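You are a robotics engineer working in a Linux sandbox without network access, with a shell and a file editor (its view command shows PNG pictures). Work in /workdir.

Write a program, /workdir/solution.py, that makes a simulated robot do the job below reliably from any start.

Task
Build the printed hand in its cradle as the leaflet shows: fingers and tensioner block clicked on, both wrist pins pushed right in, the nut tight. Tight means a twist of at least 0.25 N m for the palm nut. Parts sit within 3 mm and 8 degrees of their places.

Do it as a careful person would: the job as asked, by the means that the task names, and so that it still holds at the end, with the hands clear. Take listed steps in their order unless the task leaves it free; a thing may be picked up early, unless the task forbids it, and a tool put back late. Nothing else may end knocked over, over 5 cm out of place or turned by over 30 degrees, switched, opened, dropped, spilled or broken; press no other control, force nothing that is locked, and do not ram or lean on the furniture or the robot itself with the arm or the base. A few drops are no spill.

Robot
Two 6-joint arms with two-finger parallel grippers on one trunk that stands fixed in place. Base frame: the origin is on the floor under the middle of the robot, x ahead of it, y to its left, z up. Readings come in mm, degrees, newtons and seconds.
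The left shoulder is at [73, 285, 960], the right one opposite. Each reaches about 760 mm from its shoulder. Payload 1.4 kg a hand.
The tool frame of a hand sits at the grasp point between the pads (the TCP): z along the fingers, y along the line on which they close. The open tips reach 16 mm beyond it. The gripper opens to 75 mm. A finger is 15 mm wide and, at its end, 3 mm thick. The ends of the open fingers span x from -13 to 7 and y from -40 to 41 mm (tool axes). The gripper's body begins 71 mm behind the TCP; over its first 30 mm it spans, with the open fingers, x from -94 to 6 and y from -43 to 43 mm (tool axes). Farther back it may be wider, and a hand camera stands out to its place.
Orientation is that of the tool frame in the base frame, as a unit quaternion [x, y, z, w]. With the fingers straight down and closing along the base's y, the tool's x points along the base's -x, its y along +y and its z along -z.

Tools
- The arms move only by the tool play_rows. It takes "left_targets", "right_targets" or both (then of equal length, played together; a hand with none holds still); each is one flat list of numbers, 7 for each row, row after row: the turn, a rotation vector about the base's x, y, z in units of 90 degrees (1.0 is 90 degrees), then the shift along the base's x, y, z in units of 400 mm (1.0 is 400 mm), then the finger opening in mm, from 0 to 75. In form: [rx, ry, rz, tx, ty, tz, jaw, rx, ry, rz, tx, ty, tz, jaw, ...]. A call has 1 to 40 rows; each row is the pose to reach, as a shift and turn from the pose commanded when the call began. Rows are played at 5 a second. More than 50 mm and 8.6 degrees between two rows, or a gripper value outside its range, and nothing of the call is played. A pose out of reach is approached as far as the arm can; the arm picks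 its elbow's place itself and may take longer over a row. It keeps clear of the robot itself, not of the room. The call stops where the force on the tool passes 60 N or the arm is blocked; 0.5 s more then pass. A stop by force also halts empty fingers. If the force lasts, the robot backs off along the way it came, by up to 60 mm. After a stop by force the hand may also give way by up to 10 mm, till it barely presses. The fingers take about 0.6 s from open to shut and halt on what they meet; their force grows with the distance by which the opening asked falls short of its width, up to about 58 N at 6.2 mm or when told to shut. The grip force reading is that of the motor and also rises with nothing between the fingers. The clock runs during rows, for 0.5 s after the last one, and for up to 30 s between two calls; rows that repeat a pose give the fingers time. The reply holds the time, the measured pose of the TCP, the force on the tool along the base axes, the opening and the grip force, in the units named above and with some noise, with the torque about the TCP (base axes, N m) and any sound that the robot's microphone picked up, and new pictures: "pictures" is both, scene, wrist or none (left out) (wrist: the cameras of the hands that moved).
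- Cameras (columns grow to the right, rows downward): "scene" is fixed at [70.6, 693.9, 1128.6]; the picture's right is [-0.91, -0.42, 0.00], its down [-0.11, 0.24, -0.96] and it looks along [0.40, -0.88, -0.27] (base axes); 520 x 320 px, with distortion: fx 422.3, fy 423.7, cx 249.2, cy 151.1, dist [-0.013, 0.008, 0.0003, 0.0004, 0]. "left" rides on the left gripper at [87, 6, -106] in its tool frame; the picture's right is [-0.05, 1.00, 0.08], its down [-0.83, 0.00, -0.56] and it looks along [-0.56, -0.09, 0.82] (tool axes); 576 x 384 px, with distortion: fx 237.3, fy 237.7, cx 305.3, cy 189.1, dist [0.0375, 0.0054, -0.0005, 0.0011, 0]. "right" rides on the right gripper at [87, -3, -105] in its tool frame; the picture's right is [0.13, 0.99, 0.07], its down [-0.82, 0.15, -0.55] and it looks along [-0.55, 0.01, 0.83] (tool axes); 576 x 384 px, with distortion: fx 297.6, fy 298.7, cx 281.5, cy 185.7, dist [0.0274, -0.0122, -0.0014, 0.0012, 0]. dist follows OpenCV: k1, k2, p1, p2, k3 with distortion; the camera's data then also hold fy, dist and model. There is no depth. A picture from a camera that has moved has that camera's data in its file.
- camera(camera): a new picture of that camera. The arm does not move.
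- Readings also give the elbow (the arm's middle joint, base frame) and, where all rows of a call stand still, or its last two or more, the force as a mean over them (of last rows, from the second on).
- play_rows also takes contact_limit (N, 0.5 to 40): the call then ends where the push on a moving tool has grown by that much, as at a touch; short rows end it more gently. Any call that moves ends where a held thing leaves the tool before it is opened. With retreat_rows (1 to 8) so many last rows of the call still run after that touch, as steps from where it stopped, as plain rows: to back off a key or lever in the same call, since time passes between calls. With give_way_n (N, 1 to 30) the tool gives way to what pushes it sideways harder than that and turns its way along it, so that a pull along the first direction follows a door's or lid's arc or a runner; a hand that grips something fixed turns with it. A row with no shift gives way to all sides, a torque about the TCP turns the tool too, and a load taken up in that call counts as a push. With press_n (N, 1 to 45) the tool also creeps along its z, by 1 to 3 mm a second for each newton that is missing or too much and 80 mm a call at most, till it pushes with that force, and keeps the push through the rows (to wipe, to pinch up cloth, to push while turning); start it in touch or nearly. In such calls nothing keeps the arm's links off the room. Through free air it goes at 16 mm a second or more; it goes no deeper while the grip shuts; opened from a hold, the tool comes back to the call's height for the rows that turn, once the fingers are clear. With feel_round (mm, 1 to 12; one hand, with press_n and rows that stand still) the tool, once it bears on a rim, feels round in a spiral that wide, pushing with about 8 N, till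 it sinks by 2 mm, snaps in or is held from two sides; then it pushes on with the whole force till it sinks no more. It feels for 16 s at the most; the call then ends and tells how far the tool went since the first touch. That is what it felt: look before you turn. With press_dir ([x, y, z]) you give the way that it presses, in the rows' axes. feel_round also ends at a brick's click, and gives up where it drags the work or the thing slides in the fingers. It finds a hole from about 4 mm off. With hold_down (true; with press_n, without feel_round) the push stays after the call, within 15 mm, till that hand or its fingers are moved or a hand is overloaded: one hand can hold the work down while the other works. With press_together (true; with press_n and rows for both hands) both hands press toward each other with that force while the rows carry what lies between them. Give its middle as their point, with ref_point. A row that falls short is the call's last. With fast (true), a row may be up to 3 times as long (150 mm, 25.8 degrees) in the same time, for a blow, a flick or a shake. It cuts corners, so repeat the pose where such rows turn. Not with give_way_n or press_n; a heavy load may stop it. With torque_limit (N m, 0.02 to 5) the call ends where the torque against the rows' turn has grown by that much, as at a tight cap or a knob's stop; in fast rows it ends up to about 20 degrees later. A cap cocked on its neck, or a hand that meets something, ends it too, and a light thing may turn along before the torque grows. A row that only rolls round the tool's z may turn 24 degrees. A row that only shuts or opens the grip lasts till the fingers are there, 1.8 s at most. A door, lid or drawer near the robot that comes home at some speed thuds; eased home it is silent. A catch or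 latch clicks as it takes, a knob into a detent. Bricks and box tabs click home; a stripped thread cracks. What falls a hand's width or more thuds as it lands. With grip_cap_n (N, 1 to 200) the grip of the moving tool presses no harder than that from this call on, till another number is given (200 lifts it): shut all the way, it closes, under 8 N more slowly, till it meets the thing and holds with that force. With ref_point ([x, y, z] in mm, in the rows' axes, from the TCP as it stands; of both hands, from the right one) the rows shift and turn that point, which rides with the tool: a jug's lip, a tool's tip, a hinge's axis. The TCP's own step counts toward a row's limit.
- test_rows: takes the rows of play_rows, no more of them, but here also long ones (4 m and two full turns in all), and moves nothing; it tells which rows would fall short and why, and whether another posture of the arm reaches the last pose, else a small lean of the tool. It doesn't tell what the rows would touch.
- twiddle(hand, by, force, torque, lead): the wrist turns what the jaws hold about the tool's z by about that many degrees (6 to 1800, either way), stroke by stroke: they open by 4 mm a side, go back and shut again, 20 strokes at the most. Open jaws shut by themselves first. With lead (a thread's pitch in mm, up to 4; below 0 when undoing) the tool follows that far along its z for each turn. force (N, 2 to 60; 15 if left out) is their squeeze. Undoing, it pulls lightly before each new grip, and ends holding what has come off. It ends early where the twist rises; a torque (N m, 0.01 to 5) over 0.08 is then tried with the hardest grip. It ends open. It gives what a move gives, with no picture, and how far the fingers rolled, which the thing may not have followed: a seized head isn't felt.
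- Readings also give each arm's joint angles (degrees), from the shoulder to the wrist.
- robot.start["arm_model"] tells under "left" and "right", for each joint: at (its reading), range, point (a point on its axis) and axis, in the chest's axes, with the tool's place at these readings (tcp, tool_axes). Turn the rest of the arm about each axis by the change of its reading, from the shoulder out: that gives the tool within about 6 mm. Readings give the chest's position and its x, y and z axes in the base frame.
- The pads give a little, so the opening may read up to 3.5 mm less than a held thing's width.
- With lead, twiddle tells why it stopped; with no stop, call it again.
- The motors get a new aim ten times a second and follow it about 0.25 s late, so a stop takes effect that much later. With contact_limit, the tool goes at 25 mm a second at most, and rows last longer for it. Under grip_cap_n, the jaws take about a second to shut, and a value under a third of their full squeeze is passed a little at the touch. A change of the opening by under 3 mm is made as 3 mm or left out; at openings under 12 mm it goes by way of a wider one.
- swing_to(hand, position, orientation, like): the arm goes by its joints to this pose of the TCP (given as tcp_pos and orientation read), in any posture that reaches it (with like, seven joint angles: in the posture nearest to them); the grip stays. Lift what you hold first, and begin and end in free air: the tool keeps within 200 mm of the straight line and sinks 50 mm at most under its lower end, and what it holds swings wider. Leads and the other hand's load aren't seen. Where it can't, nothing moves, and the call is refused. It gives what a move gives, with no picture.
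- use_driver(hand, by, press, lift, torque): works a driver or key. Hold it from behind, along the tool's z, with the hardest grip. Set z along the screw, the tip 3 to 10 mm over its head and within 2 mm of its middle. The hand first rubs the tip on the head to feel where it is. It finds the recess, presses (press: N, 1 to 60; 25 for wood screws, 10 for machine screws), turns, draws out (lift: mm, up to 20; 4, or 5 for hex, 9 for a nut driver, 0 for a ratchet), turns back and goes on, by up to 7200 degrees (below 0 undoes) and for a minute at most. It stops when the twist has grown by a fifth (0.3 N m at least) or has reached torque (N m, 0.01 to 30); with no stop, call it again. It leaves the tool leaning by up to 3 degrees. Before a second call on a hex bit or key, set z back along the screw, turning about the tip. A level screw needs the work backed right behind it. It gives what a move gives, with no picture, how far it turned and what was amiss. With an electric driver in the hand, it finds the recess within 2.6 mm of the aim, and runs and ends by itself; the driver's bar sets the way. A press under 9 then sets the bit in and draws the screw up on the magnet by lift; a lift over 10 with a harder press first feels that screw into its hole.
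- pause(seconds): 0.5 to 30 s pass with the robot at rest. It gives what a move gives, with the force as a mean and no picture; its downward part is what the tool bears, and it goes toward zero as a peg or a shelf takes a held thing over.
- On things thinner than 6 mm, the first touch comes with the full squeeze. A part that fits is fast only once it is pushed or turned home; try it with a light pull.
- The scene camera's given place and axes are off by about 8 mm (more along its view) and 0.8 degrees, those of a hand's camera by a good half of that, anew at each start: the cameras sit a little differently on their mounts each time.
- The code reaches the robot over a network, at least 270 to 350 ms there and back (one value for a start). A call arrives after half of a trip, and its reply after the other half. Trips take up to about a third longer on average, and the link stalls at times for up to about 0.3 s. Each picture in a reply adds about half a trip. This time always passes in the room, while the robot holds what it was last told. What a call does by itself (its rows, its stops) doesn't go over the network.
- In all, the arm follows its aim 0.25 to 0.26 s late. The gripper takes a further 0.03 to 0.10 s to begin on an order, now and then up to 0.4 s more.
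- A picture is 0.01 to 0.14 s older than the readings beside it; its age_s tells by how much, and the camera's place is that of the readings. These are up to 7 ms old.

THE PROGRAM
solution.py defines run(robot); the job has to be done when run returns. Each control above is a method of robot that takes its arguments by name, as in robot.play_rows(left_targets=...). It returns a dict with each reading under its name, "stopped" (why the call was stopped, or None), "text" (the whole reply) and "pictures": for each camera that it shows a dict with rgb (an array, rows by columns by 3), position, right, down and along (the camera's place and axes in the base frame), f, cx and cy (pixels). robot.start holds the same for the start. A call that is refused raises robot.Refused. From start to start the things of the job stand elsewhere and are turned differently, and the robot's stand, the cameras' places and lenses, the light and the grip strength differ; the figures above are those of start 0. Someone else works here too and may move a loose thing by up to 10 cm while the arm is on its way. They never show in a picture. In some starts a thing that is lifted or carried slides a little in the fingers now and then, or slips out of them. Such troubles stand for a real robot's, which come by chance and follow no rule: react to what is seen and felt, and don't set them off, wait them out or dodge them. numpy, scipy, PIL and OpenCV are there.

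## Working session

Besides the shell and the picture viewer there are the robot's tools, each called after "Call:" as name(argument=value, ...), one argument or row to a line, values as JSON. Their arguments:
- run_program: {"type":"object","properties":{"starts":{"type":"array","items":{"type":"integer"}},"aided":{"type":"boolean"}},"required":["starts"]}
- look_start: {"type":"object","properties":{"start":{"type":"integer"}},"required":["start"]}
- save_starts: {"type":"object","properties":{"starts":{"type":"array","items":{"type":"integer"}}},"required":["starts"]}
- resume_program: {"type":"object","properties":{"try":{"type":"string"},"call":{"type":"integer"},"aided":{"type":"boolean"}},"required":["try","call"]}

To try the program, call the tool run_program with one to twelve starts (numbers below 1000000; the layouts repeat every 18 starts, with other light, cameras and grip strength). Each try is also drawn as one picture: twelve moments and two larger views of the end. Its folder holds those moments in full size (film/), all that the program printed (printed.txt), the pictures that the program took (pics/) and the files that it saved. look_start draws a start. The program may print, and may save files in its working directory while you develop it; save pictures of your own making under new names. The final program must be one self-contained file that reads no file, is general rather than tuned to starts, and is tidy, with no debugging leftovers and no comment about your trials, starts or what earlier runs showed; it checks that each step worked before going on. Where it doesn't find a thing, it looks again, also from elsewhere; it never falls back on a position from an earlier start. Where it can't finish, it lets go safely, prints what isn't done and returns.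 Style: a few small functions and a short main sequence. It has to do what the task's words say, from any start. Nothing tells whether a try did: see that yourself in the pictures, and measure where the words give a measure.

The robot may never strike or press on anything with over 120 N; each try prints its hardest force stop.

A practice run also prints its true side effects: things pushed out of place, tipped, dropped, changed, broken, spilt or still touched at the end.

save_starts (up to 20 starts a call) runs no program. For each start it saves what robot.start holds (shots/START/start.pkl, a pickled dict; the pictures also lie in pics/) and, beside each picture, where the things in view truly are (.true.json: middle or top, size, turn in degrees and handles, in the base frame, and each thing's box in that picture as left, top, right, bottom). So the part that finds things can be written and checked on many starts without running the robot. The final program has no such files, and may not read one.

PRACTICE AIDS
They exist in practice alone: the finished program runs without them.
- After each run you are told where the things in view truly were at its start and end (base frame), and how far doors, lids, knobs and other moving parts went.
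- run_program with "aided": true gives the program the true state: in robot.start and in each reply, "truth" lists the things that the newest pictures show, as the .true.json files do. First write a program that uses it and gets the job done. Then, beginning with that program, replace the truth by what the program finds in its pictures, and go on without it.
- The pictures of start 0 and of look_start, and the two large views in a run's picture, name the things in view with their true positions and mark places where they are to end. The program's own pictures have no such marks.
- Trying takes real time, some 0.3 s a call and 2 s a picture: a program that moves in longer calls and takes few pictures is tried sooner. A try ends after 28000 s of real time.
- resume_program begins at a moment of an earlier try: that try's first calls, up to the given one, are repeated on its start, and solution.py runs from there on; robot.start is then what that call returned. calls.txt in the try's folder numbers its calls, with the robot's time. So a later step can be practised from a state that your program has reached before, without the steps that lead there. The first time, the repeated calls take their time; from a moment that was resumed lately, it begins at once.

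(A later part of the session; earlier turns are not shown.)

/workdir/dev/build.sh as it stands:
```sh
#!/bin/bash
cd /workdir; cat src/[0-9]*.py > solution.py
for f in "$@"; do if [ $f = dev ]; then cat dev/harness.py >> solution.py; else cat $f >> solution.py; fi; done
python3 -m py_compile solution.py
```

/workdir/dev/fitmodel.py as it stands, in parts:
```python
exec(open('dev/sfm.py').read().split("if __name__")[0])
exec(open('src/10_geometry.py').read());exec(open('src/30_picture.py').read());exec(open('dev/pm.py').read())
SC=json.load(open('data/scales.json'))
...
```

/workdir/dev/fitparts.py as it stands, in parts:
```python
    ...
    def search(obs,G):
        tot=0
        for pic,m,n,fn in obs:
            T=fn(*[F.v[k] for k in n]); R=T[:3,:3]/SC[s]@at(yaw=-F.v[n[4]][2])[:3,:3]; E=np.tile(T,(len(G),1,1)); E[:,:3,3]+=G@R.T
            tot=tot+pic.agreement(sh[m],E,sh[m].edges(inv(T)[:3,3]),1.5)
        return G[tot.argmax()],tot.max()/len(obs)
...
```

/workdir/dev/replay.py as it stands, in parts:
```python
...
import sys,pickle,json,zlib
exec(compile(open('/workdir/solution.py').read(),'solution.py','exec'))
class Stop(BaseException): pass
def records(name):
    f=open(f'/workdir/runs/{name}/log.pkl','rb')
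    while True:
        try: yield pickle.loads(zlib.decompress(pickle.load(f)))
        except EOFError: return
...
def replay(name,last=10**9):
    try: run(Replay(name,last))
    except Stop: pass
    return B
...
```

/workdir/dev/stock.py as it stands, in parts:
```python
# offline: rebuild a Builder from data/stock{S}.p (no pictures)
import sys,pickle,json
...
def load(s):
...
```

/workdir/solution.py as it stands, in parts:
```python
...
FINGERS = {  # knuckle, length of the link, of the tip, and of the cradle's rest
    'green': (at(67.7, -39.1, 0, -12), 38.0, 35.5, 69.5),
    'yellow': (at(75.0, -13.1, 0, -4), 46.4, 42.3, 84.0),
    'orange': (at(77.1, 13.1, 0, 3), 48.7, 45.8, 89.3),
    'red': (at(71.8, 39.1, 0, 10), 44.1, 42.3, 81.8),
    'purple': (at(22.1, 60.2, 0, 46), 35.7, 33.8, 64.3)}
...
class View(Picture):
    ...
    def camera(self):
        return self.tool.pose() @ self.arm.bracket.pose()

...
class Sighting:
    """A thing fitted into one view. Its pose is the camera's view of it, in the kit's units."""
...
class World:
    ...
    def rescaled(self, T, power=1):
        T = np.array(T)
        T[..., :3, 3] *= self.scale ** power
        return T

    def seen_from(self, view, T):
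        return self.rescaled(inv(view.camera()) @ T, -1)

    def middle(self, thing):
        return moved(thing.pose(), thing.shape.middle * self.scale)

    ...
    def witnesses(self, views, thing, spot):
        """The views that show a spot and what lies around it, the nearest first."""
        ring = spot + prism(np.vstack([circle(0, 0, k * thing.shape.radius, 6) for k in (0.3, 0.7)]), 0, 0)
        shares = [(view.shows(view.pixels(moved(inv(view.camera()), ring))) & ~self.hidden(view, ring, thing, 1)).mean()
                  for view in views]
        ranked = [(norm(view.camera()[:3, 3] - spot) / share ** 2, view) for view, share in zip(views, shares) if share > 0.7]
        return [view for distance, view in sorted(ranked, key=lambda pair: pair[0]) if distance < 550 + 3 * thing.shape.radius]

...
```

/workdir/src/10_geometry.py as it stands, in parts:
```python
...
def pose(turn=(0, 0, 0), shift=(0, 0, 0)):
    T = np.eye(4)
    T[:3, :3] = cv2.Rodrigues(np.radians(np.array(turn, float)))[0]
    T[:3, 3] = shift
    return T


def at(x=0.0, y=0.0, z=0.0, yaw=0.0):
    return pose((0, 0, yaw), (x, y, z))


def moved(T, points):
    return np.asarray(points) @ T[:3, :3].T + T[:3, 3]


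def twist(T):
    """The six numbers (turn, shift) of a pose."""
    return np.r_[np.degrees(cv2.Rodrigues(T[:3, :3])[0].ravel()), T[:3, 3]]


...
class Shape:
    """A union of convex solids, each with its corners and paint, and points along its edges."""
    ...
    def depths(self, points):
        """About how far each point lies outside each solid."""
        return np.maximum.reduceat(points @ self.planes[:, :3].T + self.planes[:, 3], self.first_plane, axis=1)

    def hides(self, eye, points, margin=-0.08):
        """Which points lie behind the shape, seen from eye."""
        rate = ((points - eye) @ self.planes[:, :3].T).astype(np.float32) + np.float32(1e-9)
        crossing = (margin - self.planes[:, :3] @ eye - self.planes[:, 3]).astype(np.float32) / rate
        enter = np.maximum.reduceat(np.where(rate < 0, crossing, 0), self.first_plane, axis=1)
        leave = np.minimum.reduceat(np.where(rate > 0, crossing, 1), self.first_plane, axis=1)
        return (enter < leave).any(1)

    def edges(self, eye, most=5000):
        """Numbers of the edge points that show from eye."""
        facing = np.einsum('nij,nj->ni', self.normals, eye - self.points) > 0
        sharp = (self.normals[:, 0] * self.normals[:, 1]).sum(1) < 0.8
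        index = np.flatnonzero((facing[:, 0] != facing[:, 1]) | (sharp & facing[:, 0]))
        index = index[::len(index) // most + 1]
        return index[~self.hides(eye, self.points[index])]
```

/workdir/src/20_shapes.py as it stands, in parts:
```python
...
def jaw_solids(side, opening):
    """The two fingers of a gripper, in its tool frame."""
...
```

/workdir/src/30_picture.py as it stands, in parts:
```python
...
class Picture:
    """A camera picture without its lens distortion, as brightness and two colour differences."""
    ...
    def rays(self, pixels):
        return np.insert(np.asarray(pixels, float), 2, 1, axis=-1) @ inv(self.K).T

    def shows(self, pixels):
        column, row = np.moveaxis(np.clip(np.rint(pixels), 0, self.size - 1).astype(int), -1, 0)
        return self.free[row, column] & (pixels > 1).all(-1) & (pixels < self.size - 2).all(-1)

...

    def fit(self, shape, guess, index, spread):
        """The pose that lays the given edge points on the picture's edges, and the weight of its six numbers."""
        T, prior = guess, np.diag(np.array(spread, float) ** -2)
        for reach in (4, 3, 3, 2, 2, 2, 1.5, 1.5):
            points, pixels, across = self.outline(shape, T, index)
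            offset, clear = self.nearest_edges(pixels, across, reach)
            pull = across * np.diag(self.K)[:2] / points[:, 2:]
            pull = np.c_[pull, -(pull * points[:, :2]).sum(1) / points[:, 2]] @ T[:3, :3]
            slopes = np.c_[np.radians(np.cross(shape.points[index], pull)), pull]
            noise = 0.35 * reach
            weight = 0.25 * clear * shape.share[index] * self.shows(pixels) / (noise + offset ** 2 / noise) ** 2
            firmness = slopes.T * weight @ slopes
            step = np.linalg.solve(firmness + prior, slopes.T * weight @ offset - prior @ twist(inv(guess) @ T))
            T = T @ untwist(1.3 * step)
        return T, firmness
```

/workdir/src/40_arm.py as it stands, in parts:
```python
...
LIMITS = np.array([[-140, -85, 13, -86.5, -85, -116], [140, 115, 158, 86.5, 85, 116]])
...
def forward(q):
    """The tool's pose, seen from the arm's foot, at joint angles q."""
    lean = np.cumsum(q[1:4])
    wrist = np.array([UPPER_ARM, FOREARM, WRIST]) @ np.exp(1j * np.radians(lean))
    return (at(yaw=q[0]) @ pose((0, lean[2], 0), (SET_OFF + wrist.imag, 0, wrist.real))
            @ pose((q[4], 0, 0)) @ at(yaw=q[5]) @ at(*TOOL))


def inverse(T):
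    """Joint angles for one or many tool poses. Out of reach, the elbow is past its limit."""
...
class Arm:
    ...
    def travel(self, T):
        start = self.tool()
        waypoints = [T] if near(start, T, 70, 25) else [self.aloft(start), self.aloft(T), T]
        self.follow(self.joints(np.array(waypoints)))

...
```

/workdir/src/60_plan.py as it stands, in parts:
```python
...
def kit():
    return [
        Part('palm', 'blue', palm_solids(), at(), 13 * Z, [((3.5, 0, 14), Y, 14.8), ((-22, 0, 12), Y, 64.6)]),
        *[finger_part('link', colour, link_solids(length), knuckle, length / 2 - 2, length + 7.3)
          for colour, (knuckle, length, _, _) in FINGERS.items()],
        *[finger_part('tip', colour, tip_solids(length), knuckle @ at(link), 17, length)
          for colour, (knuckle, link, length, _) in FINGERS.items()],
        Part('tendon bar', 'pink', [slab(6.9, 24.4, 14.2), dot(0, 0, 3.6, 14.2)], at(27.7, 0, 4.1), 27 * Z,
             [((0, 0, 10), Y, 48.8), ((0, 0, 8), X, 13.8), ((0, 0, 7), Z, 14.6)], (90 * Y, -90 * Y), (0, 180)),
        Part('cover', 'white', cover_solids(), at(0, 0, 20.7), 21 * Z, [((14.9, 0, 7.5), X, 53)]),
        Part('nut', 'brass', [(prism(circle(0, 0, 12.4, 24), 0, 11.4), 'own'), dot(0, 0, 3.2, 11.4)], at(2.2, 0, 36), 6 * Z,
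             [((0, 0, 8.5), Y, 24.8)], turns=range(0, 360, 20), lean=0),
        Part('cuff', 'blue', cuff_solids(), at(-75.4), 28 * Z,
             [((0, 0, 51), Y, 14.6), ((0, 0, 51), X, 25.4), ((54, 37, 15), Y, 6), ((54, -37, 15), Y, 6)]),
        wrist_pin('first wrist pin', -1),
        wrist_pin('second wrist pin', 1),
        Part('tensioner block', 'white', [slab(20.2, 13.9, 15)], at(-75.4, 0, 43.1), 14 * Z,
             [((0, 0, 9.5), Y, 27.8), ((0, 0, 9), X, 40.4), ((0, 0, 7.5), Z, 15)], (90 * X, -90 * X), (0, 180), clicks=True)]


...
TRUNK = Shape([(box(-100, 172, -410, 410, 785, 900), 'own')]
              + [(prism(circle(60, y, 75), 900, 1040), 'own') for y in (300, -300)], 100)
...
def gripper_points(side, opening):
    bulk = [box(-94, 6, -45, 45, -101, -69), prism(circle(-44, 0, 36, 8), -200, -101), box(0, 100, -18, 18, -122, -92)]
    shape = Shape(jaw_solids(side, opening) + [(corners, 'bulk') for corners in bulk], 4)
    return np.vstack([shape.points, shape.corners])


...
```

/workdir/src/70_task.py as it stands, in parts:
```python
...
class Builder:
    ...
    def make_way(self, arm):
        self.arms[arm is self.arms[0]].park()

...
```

View /workdir/v/a.png

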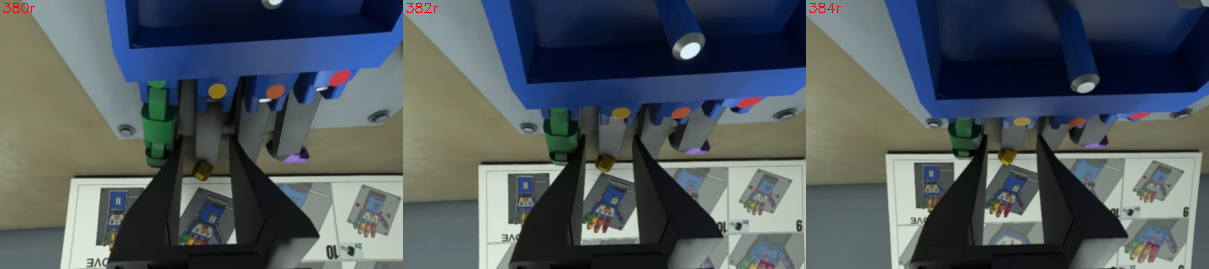

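```bash
cd /workdir && cat > /tmp/b.py <<'E'
exec(open('dev/replay.py').read())
for name,names in (('009_start19',('printed palm','tendon bar','palm nut')),('009_start18',('printed palm','palm nut','forearm cuff','tensioner block','tendon bar'))):
    H=collections.defaultdict(list)
    for n,(nm,kw,r) in enumerate(records(name)):
        if n==40 and name[-1]=='9': print(r['truth'][0])
        if r.get('truth') and r.get('pictures'):
            for t in r['truth']:
                if t['name'] in names:
                    v=tuple(int(x) for x in (*t['centre'],t['yaw'],t['tilt']))
                    if not H[t['name']] or H[t['name']][-1][1]!=v: H[t['name']].append((n,v))
    for k,v in H.items(): print(name,k,' '.join(f'#{n}{x}'.replace(' ','') for n,x in v[-14:] if x[2]<830))
E
python3 /tmp/b.py; grep -A14 -E "PLAN (cuff|nut)" runs/009_start18/log.txt | grep -E "PLAN|hold|find" | cut -c1-130
```

```text
{'name': 'printed palm', 'centre': [526.0, 55.0, 759.0], 'size': [105.0, 104.0, 33.0], 'yaw': 24.0, 'tilt': 0, 'foot_top_z': [742.0, 776.0]}
009_start19 printed palm #335(400,-274,780,-83,3) #348(398,-276,778,-84,0) #376(398,-275,778,-84,0) #399(399,-275,778,-83,0) #546(398,-275,778,-84,0) #586(399,-275,778,-84,0) #672(398,-275,778,-84,0) #681(398,-275,778,-83,0) #801(389,-250,793,-95,23) #814(390,-260,783,-93,6) #868(388,-258,784,-92,11) #877(388,-259,785,-93,12) #887(390,-262,785,-93,12) #889(393,-265,783,-94,6)
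009_start19 tendon bar #623(368,-695,798,-106,1) #632(399,-285,796,-83,0) #641(402,-285,792,-83,0) #650(401,-285,771,-83,0) #672(400,-284,772,-99,0) #681(400,-284,771,-99,0) #689(401,-284,771,-101,0) #801(389,-261,790,-113,23) #814(390,-269,776,-110,6) #868(389,-269,780,-109,11) #877(389,-269,780,-109,12) #887(391,-272,781,-110,12) #889(393,-275,776,-111,6)
009_start19 palm nut #0(301,-618,748,-65,0)
009_start18 printed palm #77(484,-255,793,-83,1) #86(486,-256,782,-84,0) #152(486,-255,782,-83,0) #273(486,-255,782,-82,0) #296(486,-255,782,-83,0) #384(486,-255,782,-84,0) #386(486,-255,782,-85,0) #600(487,-255,782,-84,0) #614(486,-255,782,-84,0) #660(486,-255,784,-84,1) #667(487,-255,783,-83,0) #675(486,-255,782,-84,0) #798(486,-255,782,-83,0) #845(486,-256,782,-84,0)
009_start18 tendon bar #0(381,-658,750,-165,0) #583(378,-656,794,-165,1) #593(487,-266,801,-83,1) #600(491,-266,799,-85,2) #614(489,-265,775,-84,0) #660(488,-266,776,-85,1) #667(489,-266,775,-84,0) #675(488,-266,775,-88,0) #798(489,-266,775,-87,0) #845(489,-266,775,-88,0)
009_start18 forearm cuff #0(618,162,769,-154,0) #693(613,162,808,-154,2) #695(440,25,825,-90,1) #710(448,28,774,-89,7) #731(450,27,814,-90,4) #738(393,-279,821,-84,2) #747(392,-276,820,-84,2) #756(394,-276,790,-83,0) #798(393,-277,790,-83,0) #833(393,-276,790,-83,0) #845(399,-277,790,-83,0)
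009_start18 palm nut #22(594,-624,749,-132,0) #628(592,-624,788,-132,1) #630(507,-517,802,-117,1) #639(514,-517,749,-117,0) #653(507,-515,788,-117,2) #660(463,-268,808,-176,1) #667(464,-269,807,-176,0) #675(463,-269,807,81,0)
#616 t=115 PLAN nut at [ 593. -627.  744.   11.    0.] right cost 13 w 24 lean 37  relay [ 510. -520.  744.   30.    0.]
  #618 find nut 1v 0.54 [ 591. -628.  744. -146.    0.] | true m nut d=[ 2.6  3.9 -0.2] yaw -132.0 tilt 0
  #628 hold w=23.6 e=0.80 [-0.1 -1.1  0.2  1.6 -0.3 -1.5] | true m nut d=[ 0.6  5.3 -3.9] yaw -132.0 tilt 1
  #630 hold w=23.6 e=0.76 [-0.5 -1.8  0.5  1.9 -0.3 -1.8] | true m nut d=[ 2.9  2.3 -1.3] yaw -117.0 tilt 1
#635 t=117 PLAN nut at [ 510. -520.  744.   30.    0.] right cost 4 w 24 lean -0  
  #637 find nut 1v 0.63 [ 513. -519.  744.   86.    0.] | true  link d=[25.8 57.3  1.8] yaw -23.0 tilt 0
#675 t=122 PLAN cuff at [617. 169. 744. -64.   0.] left cost 12 w 14 lean 36  relay [442.  20. 743.   0.   0.]
  #679 find cuff 1v 0.55 [617. 165. 743. -64.   0.] | true  cuff d=[-2.5  3.4 -0.1] yaw -154.0 tilt 0
#705 t=124 PLAN cuff at [442.  20. 743.  -0.   0.] right cost 9 w 14 lean 12  
  #710 find cuff 1v 0.41 [445.  25. 743.   1.   1.] | true  cuff d=[-4.6  2.5  4.9] yaw -89.0 tilt 7
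```

```bash
cd /workdir && grep -A6 "^#399" runs/009_start19/log.txt | cut -c1-200; grep -h "hold w" runs/009_start1[89]/log.txt | awk '{print $4}' | sort | uniq -c | head -8 | tr '\n' ' ';  python3 dev/pics.py 009_start19 401-418 789-801 009_start18 780-798 -c 5 --crop 150 30 440 250 -s 0.9
```

```text
#399 t=83 PLAN yellow tip at [ 237. -274.  743.  161.    0.] right cost 45 w 43 lean -18 (12, 0, -20) relay [ 342. -427.  742.  -60.    0.]
  #401 find yellow tip 1v 0.25 [ 237. -274.  742.  161.    0.] | true r tip d=[ 0.9  1.2 -0.3] yaw 76.0 tilt 0
    #402 play_rows {} F=[0.2, -1.4, 0.8] w=55.7 right hand out of reach, approached as far as the arm can: row 3 (row 3: the arm would meet the robot's body; short by 13.0 mm and 0.0 degrees)
TROUBLE yellow tip it is not in the hand
#418 t=85 PLAN orange tip at [ 288.   59.  742. -163.    0.] right cost 4 w 47 lean 12  relay [342.  65. 742.  60.   0.]
  #421 find orange tip 1v 0.41 [ 287.   59.  742. -163.    0.] | true r tip d=[-0.2  0.1 -0.3] yaw 104.0 tilt 0
  #438 hold w=45.5 e=0.60 [ 0.3  7.   1.  -2.4  0.4  1.4] | true r tip d=[-0.7 -0.8  1. ] yaw 104.0 tilt 1
      1 e=0.28       1 e=0.32       1 e=0.38       1 e=0.39       1 e=0.40       3 e=0.41       3 e=0.42       2 e=0.43 6 (396, 1305, 3)
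```

View /workdir/v/a.png

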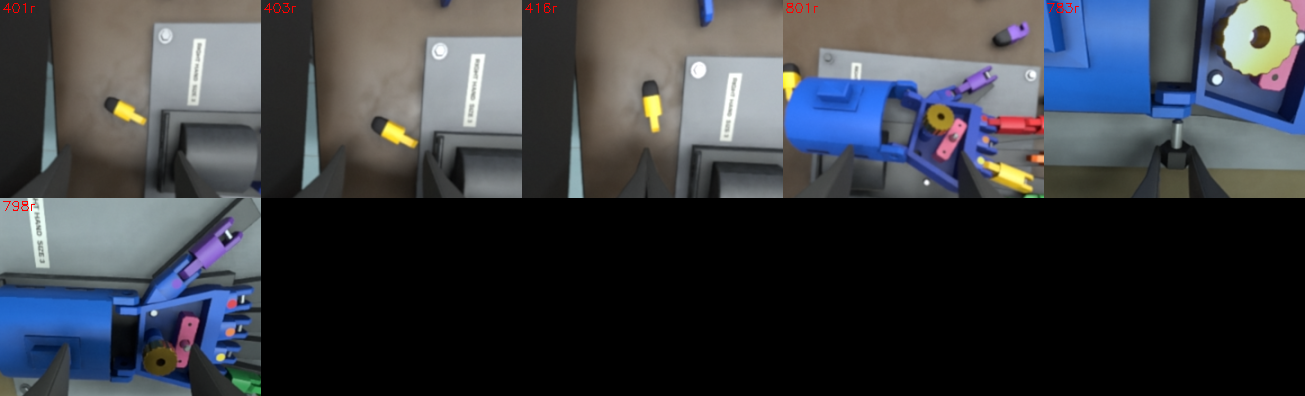

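```bash
cd /workdir
cat > dev/x_body.py <<'E'
def run(robot):
    b=Builder(robot); arm=b.arms[1]; b.make_way(arm); rng=np.random.default_rng(1); out=[]
    arm.travel(pose((0,180,0),(400,-300,900))); S=forward(arm.aim); F=inv(arm.foot.base)
    while len(out)<500:
        y=rng.uniform(-560,0); z=rng.choice([rng.uniform(738,765),rng.uniform(765,860)],p=[.7,.3])
        R=pose((rng.uniform(-30,30),rng.uniform(-15,50),0))@at(yaw=rng.uniform(-180,180))@pose((0,180,0))
        A,B=F@at(340,y,z)@R,F@at(160,y,z)@R; q=inverse(np.array([A,F@at(240,y,z)@R]))
        if (q<LIMITS[0]).any() or (q>LIMITS[1]).any(): continue
        Ts=[forward(x) for x in np.linspace(arm.aim,q[0],4)[1:]]+[B]
        r=robot.r.test_rows(right_targets=np.ravel([[*twist(T@inv(S))[:3]/90,*(T-S)[:3,3]/400,40] for T in Ts]).tolist())
        out.append((arm.foot.base@B,r['text']))
    pickle.dump(out,open('out.pkl','wb'))
E
dev/build.sh dev/x_body.py dev
```

```text
(no output)
```

Call:
run_program(
  starts=[19],
  aided=true,
)

```text
start 19: the program ran to its end; ended at 187 s after 503 calls; force stops 0; side effects: none; picture: runs/011_start19/film.png
truly, at the start (base frame, mm): printed palm middle [526.0, 55.0, 759.0], turned 24.0 degrees; tendon bar middle [325.0, -771.0, 749.0], turned -58.0 degrees; palm cover middle [404.0, -52.0, 746.0], turned 110.0 degrees; forearm cuff middle [261.0, -108.0, 766.0], turned -160.0 degrees; wrist pin middle [574.0, -555.0, 750.0], turned -153.0 degrees; thumb link middle [294.0, -557.0, 750.0], turned 59.0 degrees; thumb tip middle [419.0, -398.0, 750.0], turned -61.0 degrees; finger link middle [490.0, -539.0, 750.0], turned -102.0 degrees; finger tip middle [334.0, -511.0, 750.0], turned 101.0 degrees; finger link middle [531.0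, -105.0, 750.0], turned 21.0 degrees; finger tip middle [271.0, 54.0, 750.0], turned 104.0 degrees; finger link middle [571.0, -446.0, 750.0], turned 23.0 degrees; finger tip middle [223.0, -268.0, 750.0], turned 76.0 degrees; finger link middle [238.0, -629.0, 750.0], turned -89.0 degrees; finger tip middle [309.0, 128.0, 750.0], turned 14.0 degrees; palm nut middle [301.0, -618.0, 748.0], turned -65.0 degrees
truly, at the end (base frame, mm): printed palm middle [526.0, 55.0, 759.0], turned 24.0 degrees; tendon bar middle [325.0, -771.0, 749.0], turned -58.0 degrees; palm cover middle [404.0, -52.0, 746.0], turned 110.0 degrees; forearm cuff middle [261.0, -108.0, 766.0], turned -160.0 degrees; wrist pin middle [498.0, -200.0, 750.0], turned -92.0 degrees; wrist pin middle [574.0, -555.0, 750.0], turned -153.0 degrees; thumb link middle [294.0, -557.0, 750.0], turned 59.0 degrees; thumb tip middle [419.0, -398.0, 750.0], turned -61.0 degrees; finger link middle [490.0, -539.0, 750.0], turned -102.0 degrees; finger tip middle [334.0, -511.0, 750.0], turned 101.0 degrees; finger link middle [531.0, -105.0, 750.0], turned 21.0 degrees; finger tip middle [271.0, 54.0, 750.0], turned 104.0 degrees; finger link middle [571.0, -446.0, 750.0], turned 23.0 degrees; finger tip middle [223.0, -268.0, 750.0], turned 76.0 degrees; finger link middle [238.0, -629.0, 750.0], turned -89.0 degrees; finger tip middle [309.0, 128.0, 750.0], turned 14.0 degrees
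```

```bash
cd /workdir && export OMP_NUM_THREADS=1 OPENBLAS_NUM_THREADS=1 && cat > /tmp/b.py <<'E'
exec(open('dev/replay.py').read())
import re
from scipy.optimize import least_squares
out=pickle.load(open('runs/011_start19/out.pkl','rb'))
print(collections.Counter(re.sub(r'[-\d.]+','N',t)[:260] for T,t in out).most_common(4))
P=[]
for T,t in out:
    m=re.search(r"row 4: the arm would meet the robot's body; short by ([\d.]+) mm and ([\d.]+)",t)
    if m and 'row 3' not in t: P.append(at(float(m[1]))@T)
P=np.array(P); print(len(P),np.percentile(P[:,0,3],[0,10,50,90,100]))
pickle.dump(P,open('data/bodyposes.p','wb'))
pts=gripper_points('right',75)
d=np.array([TRUNK.depths(moved(T,pts)).min(1) for T in P]); k=d.argmin(1); d=d.min(1)
for name,sel in (('cam',pts[k,0]>20),('body',(pts[k,0]<=20)&(pts[k,2]>-102)&(pts[k,2]<-60)),('wrist',(pts[k,0]<=20)&(pts[k,2]<=-102)),('finger',pts[k,2]>=-60)):
    if sel.any(): print(name,sel.sum(),np.percentile(d[sel],[0,10,50,90,100]))
E
python3 /tmp/b.py
```

```text
[("right hand would fall short: row N (row N: the arm would meet the robot's body; short by N mm and N degrees; no clear posture reaches the last pose from here)", 351), ("right hand would fall short: row N (row N: the arm would meet the robot's body; short by N mm and N degrees; no clear posture reaches the last pose from here; it does with the tool turned by [N, N, N] degrees about the base axes)", 87), ('every row is in reach', 57), ('right hand would fall short: row N (row N: joint N at its end (N is at the shoulder); short by N mm and N degrees; no clear posture reaches the last pose from here; it does with the tool turned by [N, N, N] degrees about the base axes)', 3)]
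438 [164. 182. 216. 263. 295.]
cam 176 [-57.2 -38.5 -19.8  -7.3  13.2]
body 126 [-14.1 -10.1  -5.    3.9  20. ]
wrist 6 [-23.7 -21.8 -13.7  -0.9   3.9]
finger 130 [-25.3 -11.   -7.   -3.1  17. ]
```

```bash
cd /workdir && export OMP_NUM_THREADS=1 OPENBLAS_NUM_THREADS=1 && cat > /tmp/b.py <<'E'
exec(open('dev/replay.py').read())
from scipy.optimize import least_squares
P=pickle.load(open('data/bodyposes.p','rb'))
print(np.unique(P[:,0,3].round())[:30])
def dist(x):
    S=x[3:].reshape(-1,4); S=np.vstack([S,S*(1,-1,1,1)])
    p=np.einsum('nij,kj->nki',P[:,:3,:3],S[:,:3])+P[:,None,:3,3]
    e=np.stack([p[...,0]-160,abs(p[...,1])-x[0],np.maximum(x[1]-p[...,2],p[...,2]-x[2])],-1)
    return norm(np.maximum(e,0),axis=-1)+np.minimum(e.max(-1),0)-S[:,3]
rng=np.random.default_rng(0); res=[]
for t in range(12):
    x0=np.r_[400,794,860,np.ravel([(87,5,-106,20),(50,5,-106,20),(-5,35,-85,20),(-80,35,-85,20),(-44,0,-150,45),(-10,25,-20,15),(-50,40,-50,15)])]; xi=x0+rng.normal(0,8,len(x0))
    r=least_squares(lambda x:np.r_[dist(x).min(1),(x-x0)/20],xi,loss='soft_l1',f_scale=2); res.append((r.cost,r.x))
for c,x in sorted(res,key=lambda r:r[0])[:3]:
    d=dist(x); print(round(c),x[:3],x[3:].reshape(-1,4).round().tolist(),np.bincount(d.argmin(1)%7),np.percentile(d.min(1),[0,2,10,50,90,98,100]))
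E
python3 /tmp/b.py
```

```text
[164. 166. 167. 169. 170. 172. 173. 174. 176. 177. 178. 179. 180. 181. 182. 183. 184. 185. 186. 187. 188. 189. 190. 191. 192. 193. 194. 195. 196. 197.]
848 [431.3 790.4 852.6] [[86.0, -7.0, -101.0, 4.0], [92.0, 13.0, -121.0, 13.0], [4.0, 56.0, -52.0, 11.0], [-87.0, 52.0, -57.0, 15.0], [-36.0, 6.0, -147.0, 27.0], [-3.0, 31.0, 1.0, 21.0], [-36.0, 20.0, -53.0, 47.0]] [ 30  73 151  78   2  65  39] [-13.5  -6.   -2.7   0.    3.    5.6   8.4]
905 [431.2 791.  852.3] [[83.0, 8.0, -122.0, 22.0], [60.0, 7.0, -114.0, 8.0], [4.0, 55.0, -51.0, 12.0], [-88.0, 52.0, -57.0, 15.0], [-34.0, -0.0, -148.0, 33.0], [-3.0, 30.0, 0.0, 22.0], [-36.0, 18.0, -54.0, 49.0]] [104   1 148  76   2  64  43] [-13.1  -7.4  -2.8   0.    2.9   5.6   8.3]
906 [431.4 791.  851.9] [[82.0, 7.0, -123.0, 23.0], [55.0, 1.0, -113.0, 8.0], [4.0, 55.0, -51.0, 12.0], [-88.0, 52.0, -57.0, 15.0], [-40.0, 0.0, -147.0, 34.0], [-3.0, 30.0, 0.0, 22.0], [-37.0, 18.0, -54.0, 50.0]] [105   0 148  76   2  64  43] [-13.2  -7.4  -2.9   0.1   2.9   5.8   8.3]
```

```bash
cd /workdir && export OMP_NUM_THREADS=1 OPENBLAS_NUM_THREADS=1 && cat > /tmp/b.py <<'E'
exec(open('dev/replay.py').read())
from scipy.optimize import least_squares
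P=pickle.load(open('data/bodyposes.p','rb'))
g=np.array(list(itertools.product(np.linspace(0,1,9),repeat=3))); g=g[((g==0)|(g==1)).sum(1)>=2]
jaw=Shape(jaw_solids('right',75),8); jaw=np.vstack([jaw.points,jaw.corners])
def dist(x):
    pts=[np.array(b[::2])+g*(b[1::2]-b[::2]) for b in x[4:].reshape(-1,6)]+[jaw]; D=[]
    for S in pts:
        p=np.einsum('nij,kj->nki',P[:,:3,:3],S)+P[:,None,:3,3]
        e=np.stack([p[...,0]-160,abs(p[...,1])-x[0],np.maximum(x[1]-p[...,2],p[...,2]-x[2])],-1)
        D.append((norm(np.maximum(e,0),axis=-1)+np.minimum(e.max(-1),0)).min(1)-x[3])
    return np.array(D).T
x0=np.r_[431,791,852,10, -94,6,-45,45,-101,-69, 70,100,-18,18,-125,-100, -80,-8,-30,30,-200,-101]
print(np.percentile(dist(x0).min(1),[0,2,10,50,90,98,100]))
r=least_squares(lambda x:np.r_[dist(x).min(1),(x-x0)/10],x0,loss='soft_l1',f_scale=2,max_nfev=40); x=r.x
d=dist(x); print(x[:4],x[4:].reshape(-1,6).round().tolist(),np.bincount(d.argmin(1)),np.percentile(d.min(1),[0,2,10,50,90,98,100]))
for k in range(4):
    if (d.argmin(1)==k).any(): print(k,np.percentile(d.min(1)[d.argmin(1)==k],[0,10,50,90,100]))
print(P[d.min(1)>9][:,:3,3].round().tolist()[:12])
E
python3 /tmp/b.py
```

```text
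[-19.5 -17.4 -11.9  -5.3  -0.4   4.8  10.6]
[434.5 794.9 858.4   4.9] [[-93.0, -11.0, -61.0, 60.0, -71.0, -52.0], [66.0, 98.0, -19.0, 3.0, -130.0, -114.0], [-74.0, -23.0, -30.0, 20.0, -195.0, -97.0]] [ 83 100   3 252] [-5.3 -3.8 -2.4 -0.   2.2  4.5 13.1]
0 [-4.  -1.6 -0.2  1.5  3.4]
1 [-5.3 -3.4 -0.   2.9  6.5]
2 [-0.8 -0.7 -0.5  1.   1.3]
3 [-3.9 -2.4  0.   1.8 13.1]
[[195.0, -332.0, 810.0]]
```

```bash
cd /workdir && export OMP_NUM_THREADS=1 OPENBLAS_NUM_THREADS=1
python3 - <<'E'
s=open('src/10_geometry.py').read()
a=s.index('    def hides('); b=s.index('    def edges(')
s=s[:a]+'''    def _crossings(self, eye, points, margin):
        """How far along the lines from eye to the points each plane is passed inwards, and the shape is met."""
        rate = ((points - eye) @ self.planes[:, :3].T).astype(np.float32) + np.float32(1e-9)
        crossing = (margin - self.planes[:, :3] @ eye - self.planes[:, 3]).astype(np.float32) / rate
        inwards = np.where(rate < 0, crossing, 0)
        enter = np.maximum.reduceat(inwards, self.first_plane, axis=1)
        leave = np.minimum.reduceat(np.where(rate > 0, crossing, 1), self.first_plane, axis=1)
        return inwards, np.where(enter < leave, enter, 1).min(1)

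    def hides(self, eye, points, margin=-0.08):
        """Which points lie behind the shape, seen from eye."""
        return self._crossings(eye, points, margin)[1] < 1

    def looks(self, eye, points):
        """What shows on the lines from eye to the points: a column for each paint, and the facing of the part's own."""
        inwards, first = self._crossings(eye, points, 0)
        plane = (inwards == first[:, None]).argmax(1)
        paint = np.where(first < 1, self.paints[np.searchsorted(self.first_plane, plane, 'right') - 1], '')
        return paint[:, None] == np.unique(self.paints), self.planes[plane, :3] * (paint == 'own')[:, None]

'''+s[b:]
open('src/10_geometry.py','w').write(s)
s=open('src/30_picture.py').read()
a=s.index('    def fit(')
s=s[:a]+'''    def unexplained(self, shape, T, centre, count=72):
        """How much of the picture around a point a shaded drawing of the shape at pose T leaves unexplained."""
        step = 2.3 * shape.radius / centre[2] * self.K[0, 0] / count
        pixels = self.pixels(centre) + step * (np.dstack(np.meshgrid(range(count), range(count))) - count / 2)
        paints, facing = shape.looks(inv(T)[:3, 3], moved(inv(T), 2 * centre[2] * self.rays(pixels.reshape(-1, 2))))
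        drawing = np.float32(np.c_[paints.any(1), paints, facing, facing ** 2]).reshape(count, count, -1)
        shade = cv2.GaussianBlur(drawing[..., 0], (0, 0), count / 16)
        ground = np.dstack([1 + 0 * shade, pixels / 100, shade, *np.gradient(shade)]) * (1 - drawing[..., :1])
        shown = self.shows(pixels)
        layers = cv2.GaussianBlur(np.dstack([drawing, ground]), (0, 0), 1 / step)[shown]
        tones = cv2.remap(self.tones, np.float32(pixels), None, cv2.INTER_LINEAR)[shown]
        return norm(tones - layers @ np.linalg.lstsq(layers, tones, rcond=1e-4)[0])

'''+s[a:]
open('src/30_picture.py','w').write(s)
E
cp runs/009_start18/solution.py /tmp/old.py; dev/build.sh dev; cp solution.py /tmp/new.py
cat > /tmp/b.py <<'E'
src=open('dev/replay.py').read().replace('/workdir/solution.py','/tmp/old.py'); exec(src)
import io,contextlib
N={}; exec(open('/tmp/new.py').read(),N)
for k in ('_crossings','looks'): setattr(Shape,k,getattr(N['Shape'],k))
Picture.unexplained=N['Picture'].unexplained
_f=World.find; RES=[]
def find(w,t,views,centre,reach,rests):
    ok=_f(w,t,views,centre,reach,rests)
    if ok and t.colour in FINGERS:
        m=w.middle(t); TR=LOG.truth if len(views)==1 else json.load(open(f'shots/{int(name[-2:])%18}/pics/000_scene.true.json'))['things']
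        tr=min(TR,key=lambda u:norm(np.array(u['centre'])-m))
        if norm(np.array(tr['centre'])-m)<12 and tr['tilt']<5:
          for v in (views if len(views)==1 else w.witnesses(views,t,m)[:1] if len(views)==18 else []):
            r=[]; c=moved(inv(v.camera()),m)/w.scale
            for rest in t.rests:
                for flip in (0,180):
                    T=at(*m,tr['yaw']+90+flip)@w.rescaled(at(*-moved(rest,t.shape.middle))@rest); best=None
                    for dy in (-12,0,12,46 if 'purple' in t.name else 4):
                        seen=w.seen_from(v,at(*m,dy)@at(*-m)@T); s=Sighting(v,t,seen,t.shape.edges(inv(seen)[:3,3],600))
                        if best is None or s.score>best.score: best=s
                    r.append((v.unexplained(t.shape,best.pose,c),best.score))
            r=np.array(r); RES.append(f'{t.name:12}{len(views):2} d={norm(c):.0f} flip {r[1,0]/r[0,0]:.2f} other {r[2:,0].min()/r[0,0]:.2f} | edge: flip {r[0,1]/r[1,1]:.2f} other {r[0,1]/r[2:,1].max():.2f}')
    return ok
World.find=find
name=sys.argv[1]
with contextlib.redirect_stdout(io.StringIO()) as f: replay(name,590)
print('\n'.join(r for r in RES if 'link' in r or float(r.split()[-7])<1.15)); print(len(RES))
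E
python3 /tmp/b.py 009_start18 > /tmp/o1 2>&1 & python3 /tmp/b.py 009_start19 >/tmp/o2 2>&1; wait; head -24 /tmp/o1; cat /tmp/o2
```

```text
purple tip  18 d=506 flip 1.43 other 1.14 | edge: flip 2.67 other 1.48
green link  18 d=410 flip 2.70 other 1.58 | edge: flip 1.65 other 1.14
yellow link 18 d=307 flip 2.55 other 1.24 | edge: flip 1.56 other 1.15
red link    18 d=320 flip 2.43 other 1.29 | edge: flip 1.65 other 1.20
purple link 18 d=327 flip 2.30 other 1.15 | edge: flip 2.01 other 1.06
orange link 18 d=286 flip 1.99 other 1.13 | edge: flip 1.76 other 1.10
green link   1 d=201 flip 1.25 other 1.07 | edge: flip 2.02 other 1.48
green link   1 d=207 flip 1.74 other 1.25 | edge: flip 1.43 other 1.14
yellow link  1 d=205 flip 1.66 other 1.11 | edge: flip 1.58 other 1.15
yellow link  1 d=206 flip 2.61 other 1.58 | edge: flip 1.39 other 1.14
yellow link  1 d=208 flip 1.66 other 1.12 | edge: flip 1.41 other 1.07
yellow link  1 d=203 flip 2.58 other 1.56 | edge: flip 1.85 other 1.32
yellow link  1 d=206 flip 1.90 other 1.14 | edge: flip 1.34 other 1.14
yellow link  1 d=204 flip 1.78 other 1.08 | edge: flip 1.42 other 1.05
orange link  1 d=210 flip 1.74 other 1.23 | edge: flip 1.44 other 1.12
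orange link  1 d=203 flip 1.72 other 1.26 | edge: flip 1.36 other 0.97
orange link  1 d=201 flip 2.40 other 1.19 | edge: flip 1.35 other 1.06
orange link  1 d=223 flip 2.35 other 1.30 | edge: flip 1.43 other 1.10
orange link  1 d=212 flip 1.75 other 1.18 | edge: flip 1.42 other 1.12
orange link  1 d=202 flip 2.23 other 1.24 | edge: flip 1.32 other 1.09
red link     1 d=210 flip 1.97 other 1.29 | edge: flip 1.27 other 1.17
red link     1 d=210 flip 1.78 other 1.17 | edge: flip 1.47 other 1.07
red link     1 d=194 flip 2.08 other 1.33 | edge: flip 1.43 other 1.10
red link     1 d=210 flip 1.79 other 1.26 | edge: flip 1.39 other 1.04
/tmp/b.py:22: RuntimeWarning: divide by zero encountered in scalar divide
  r=np.array(r); RES.append(f'{t.name:12}{len(views):2} d={norm(c):.0f} flip {r[1,0]/r[0,0]:.2f} other {r[2:,0].min()/r[0,0]:.2f} | edge: flip {r[0,1]/r[1,1]:.2f} other {r[0,1]/r[2:,1].max():.2f}')
yellow link 18 d=379 flip 2.68 other 1.62 | edge: flip 1.30 other 1.16
red link    18 d=426 flip 2.35 other 1.42 | edge: flip 1.18 other 0.95
purple link 18 d=334 flip 2.66 other 1.14 | edge: flip 1.91 other 1.16
orange link 18 d=344 flip 3.25 other 1.51 | edge: flip 1.61 other 1.11
green link   1 d=237 flip 2.19 other 1.62 | edge: flip 1.85 other 1.15
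green link   1 d=236 flip 2.04 other 1.43 | edge: flip 1.66 other 1.10
yellow link  1 d=238 flip 1.96 other 1.11 | edge: flip 1.16 other 1.05
yellow link  1 d=238 flip 2.49 other 1.32 | edge: flip 1.56 other 1.13
orange link  1 d=242 flip 1.69 other 1.13 | edge: flip 1.52 other 1.11
orange link  1 d=246 flip 1.70 other 1.15 | edge: flip 1.55 other 1.24
orange link  1 d=249 flip 1.82 other 1.12 | edge: flip 1.44 other 1.11
orange link  1 d=233 flip 1.75 other 1.14 | edge: flip 1.74 other 1.27
orange link  1 d=267 flip 1.68 other 1.14 | edge: flip 1.53 other 1.10
orange link  1 d=233 flip 1.60 other 1.15 | edge: flip 1.58 other 1.23
red link     1 d=236 flip 1.92 other 1.28 | edge: flip 1.45 other 1.12
purple link  1 d=235 flip 1.78 other 1.14 | edge: flip 1.94 other 1.07
28
```

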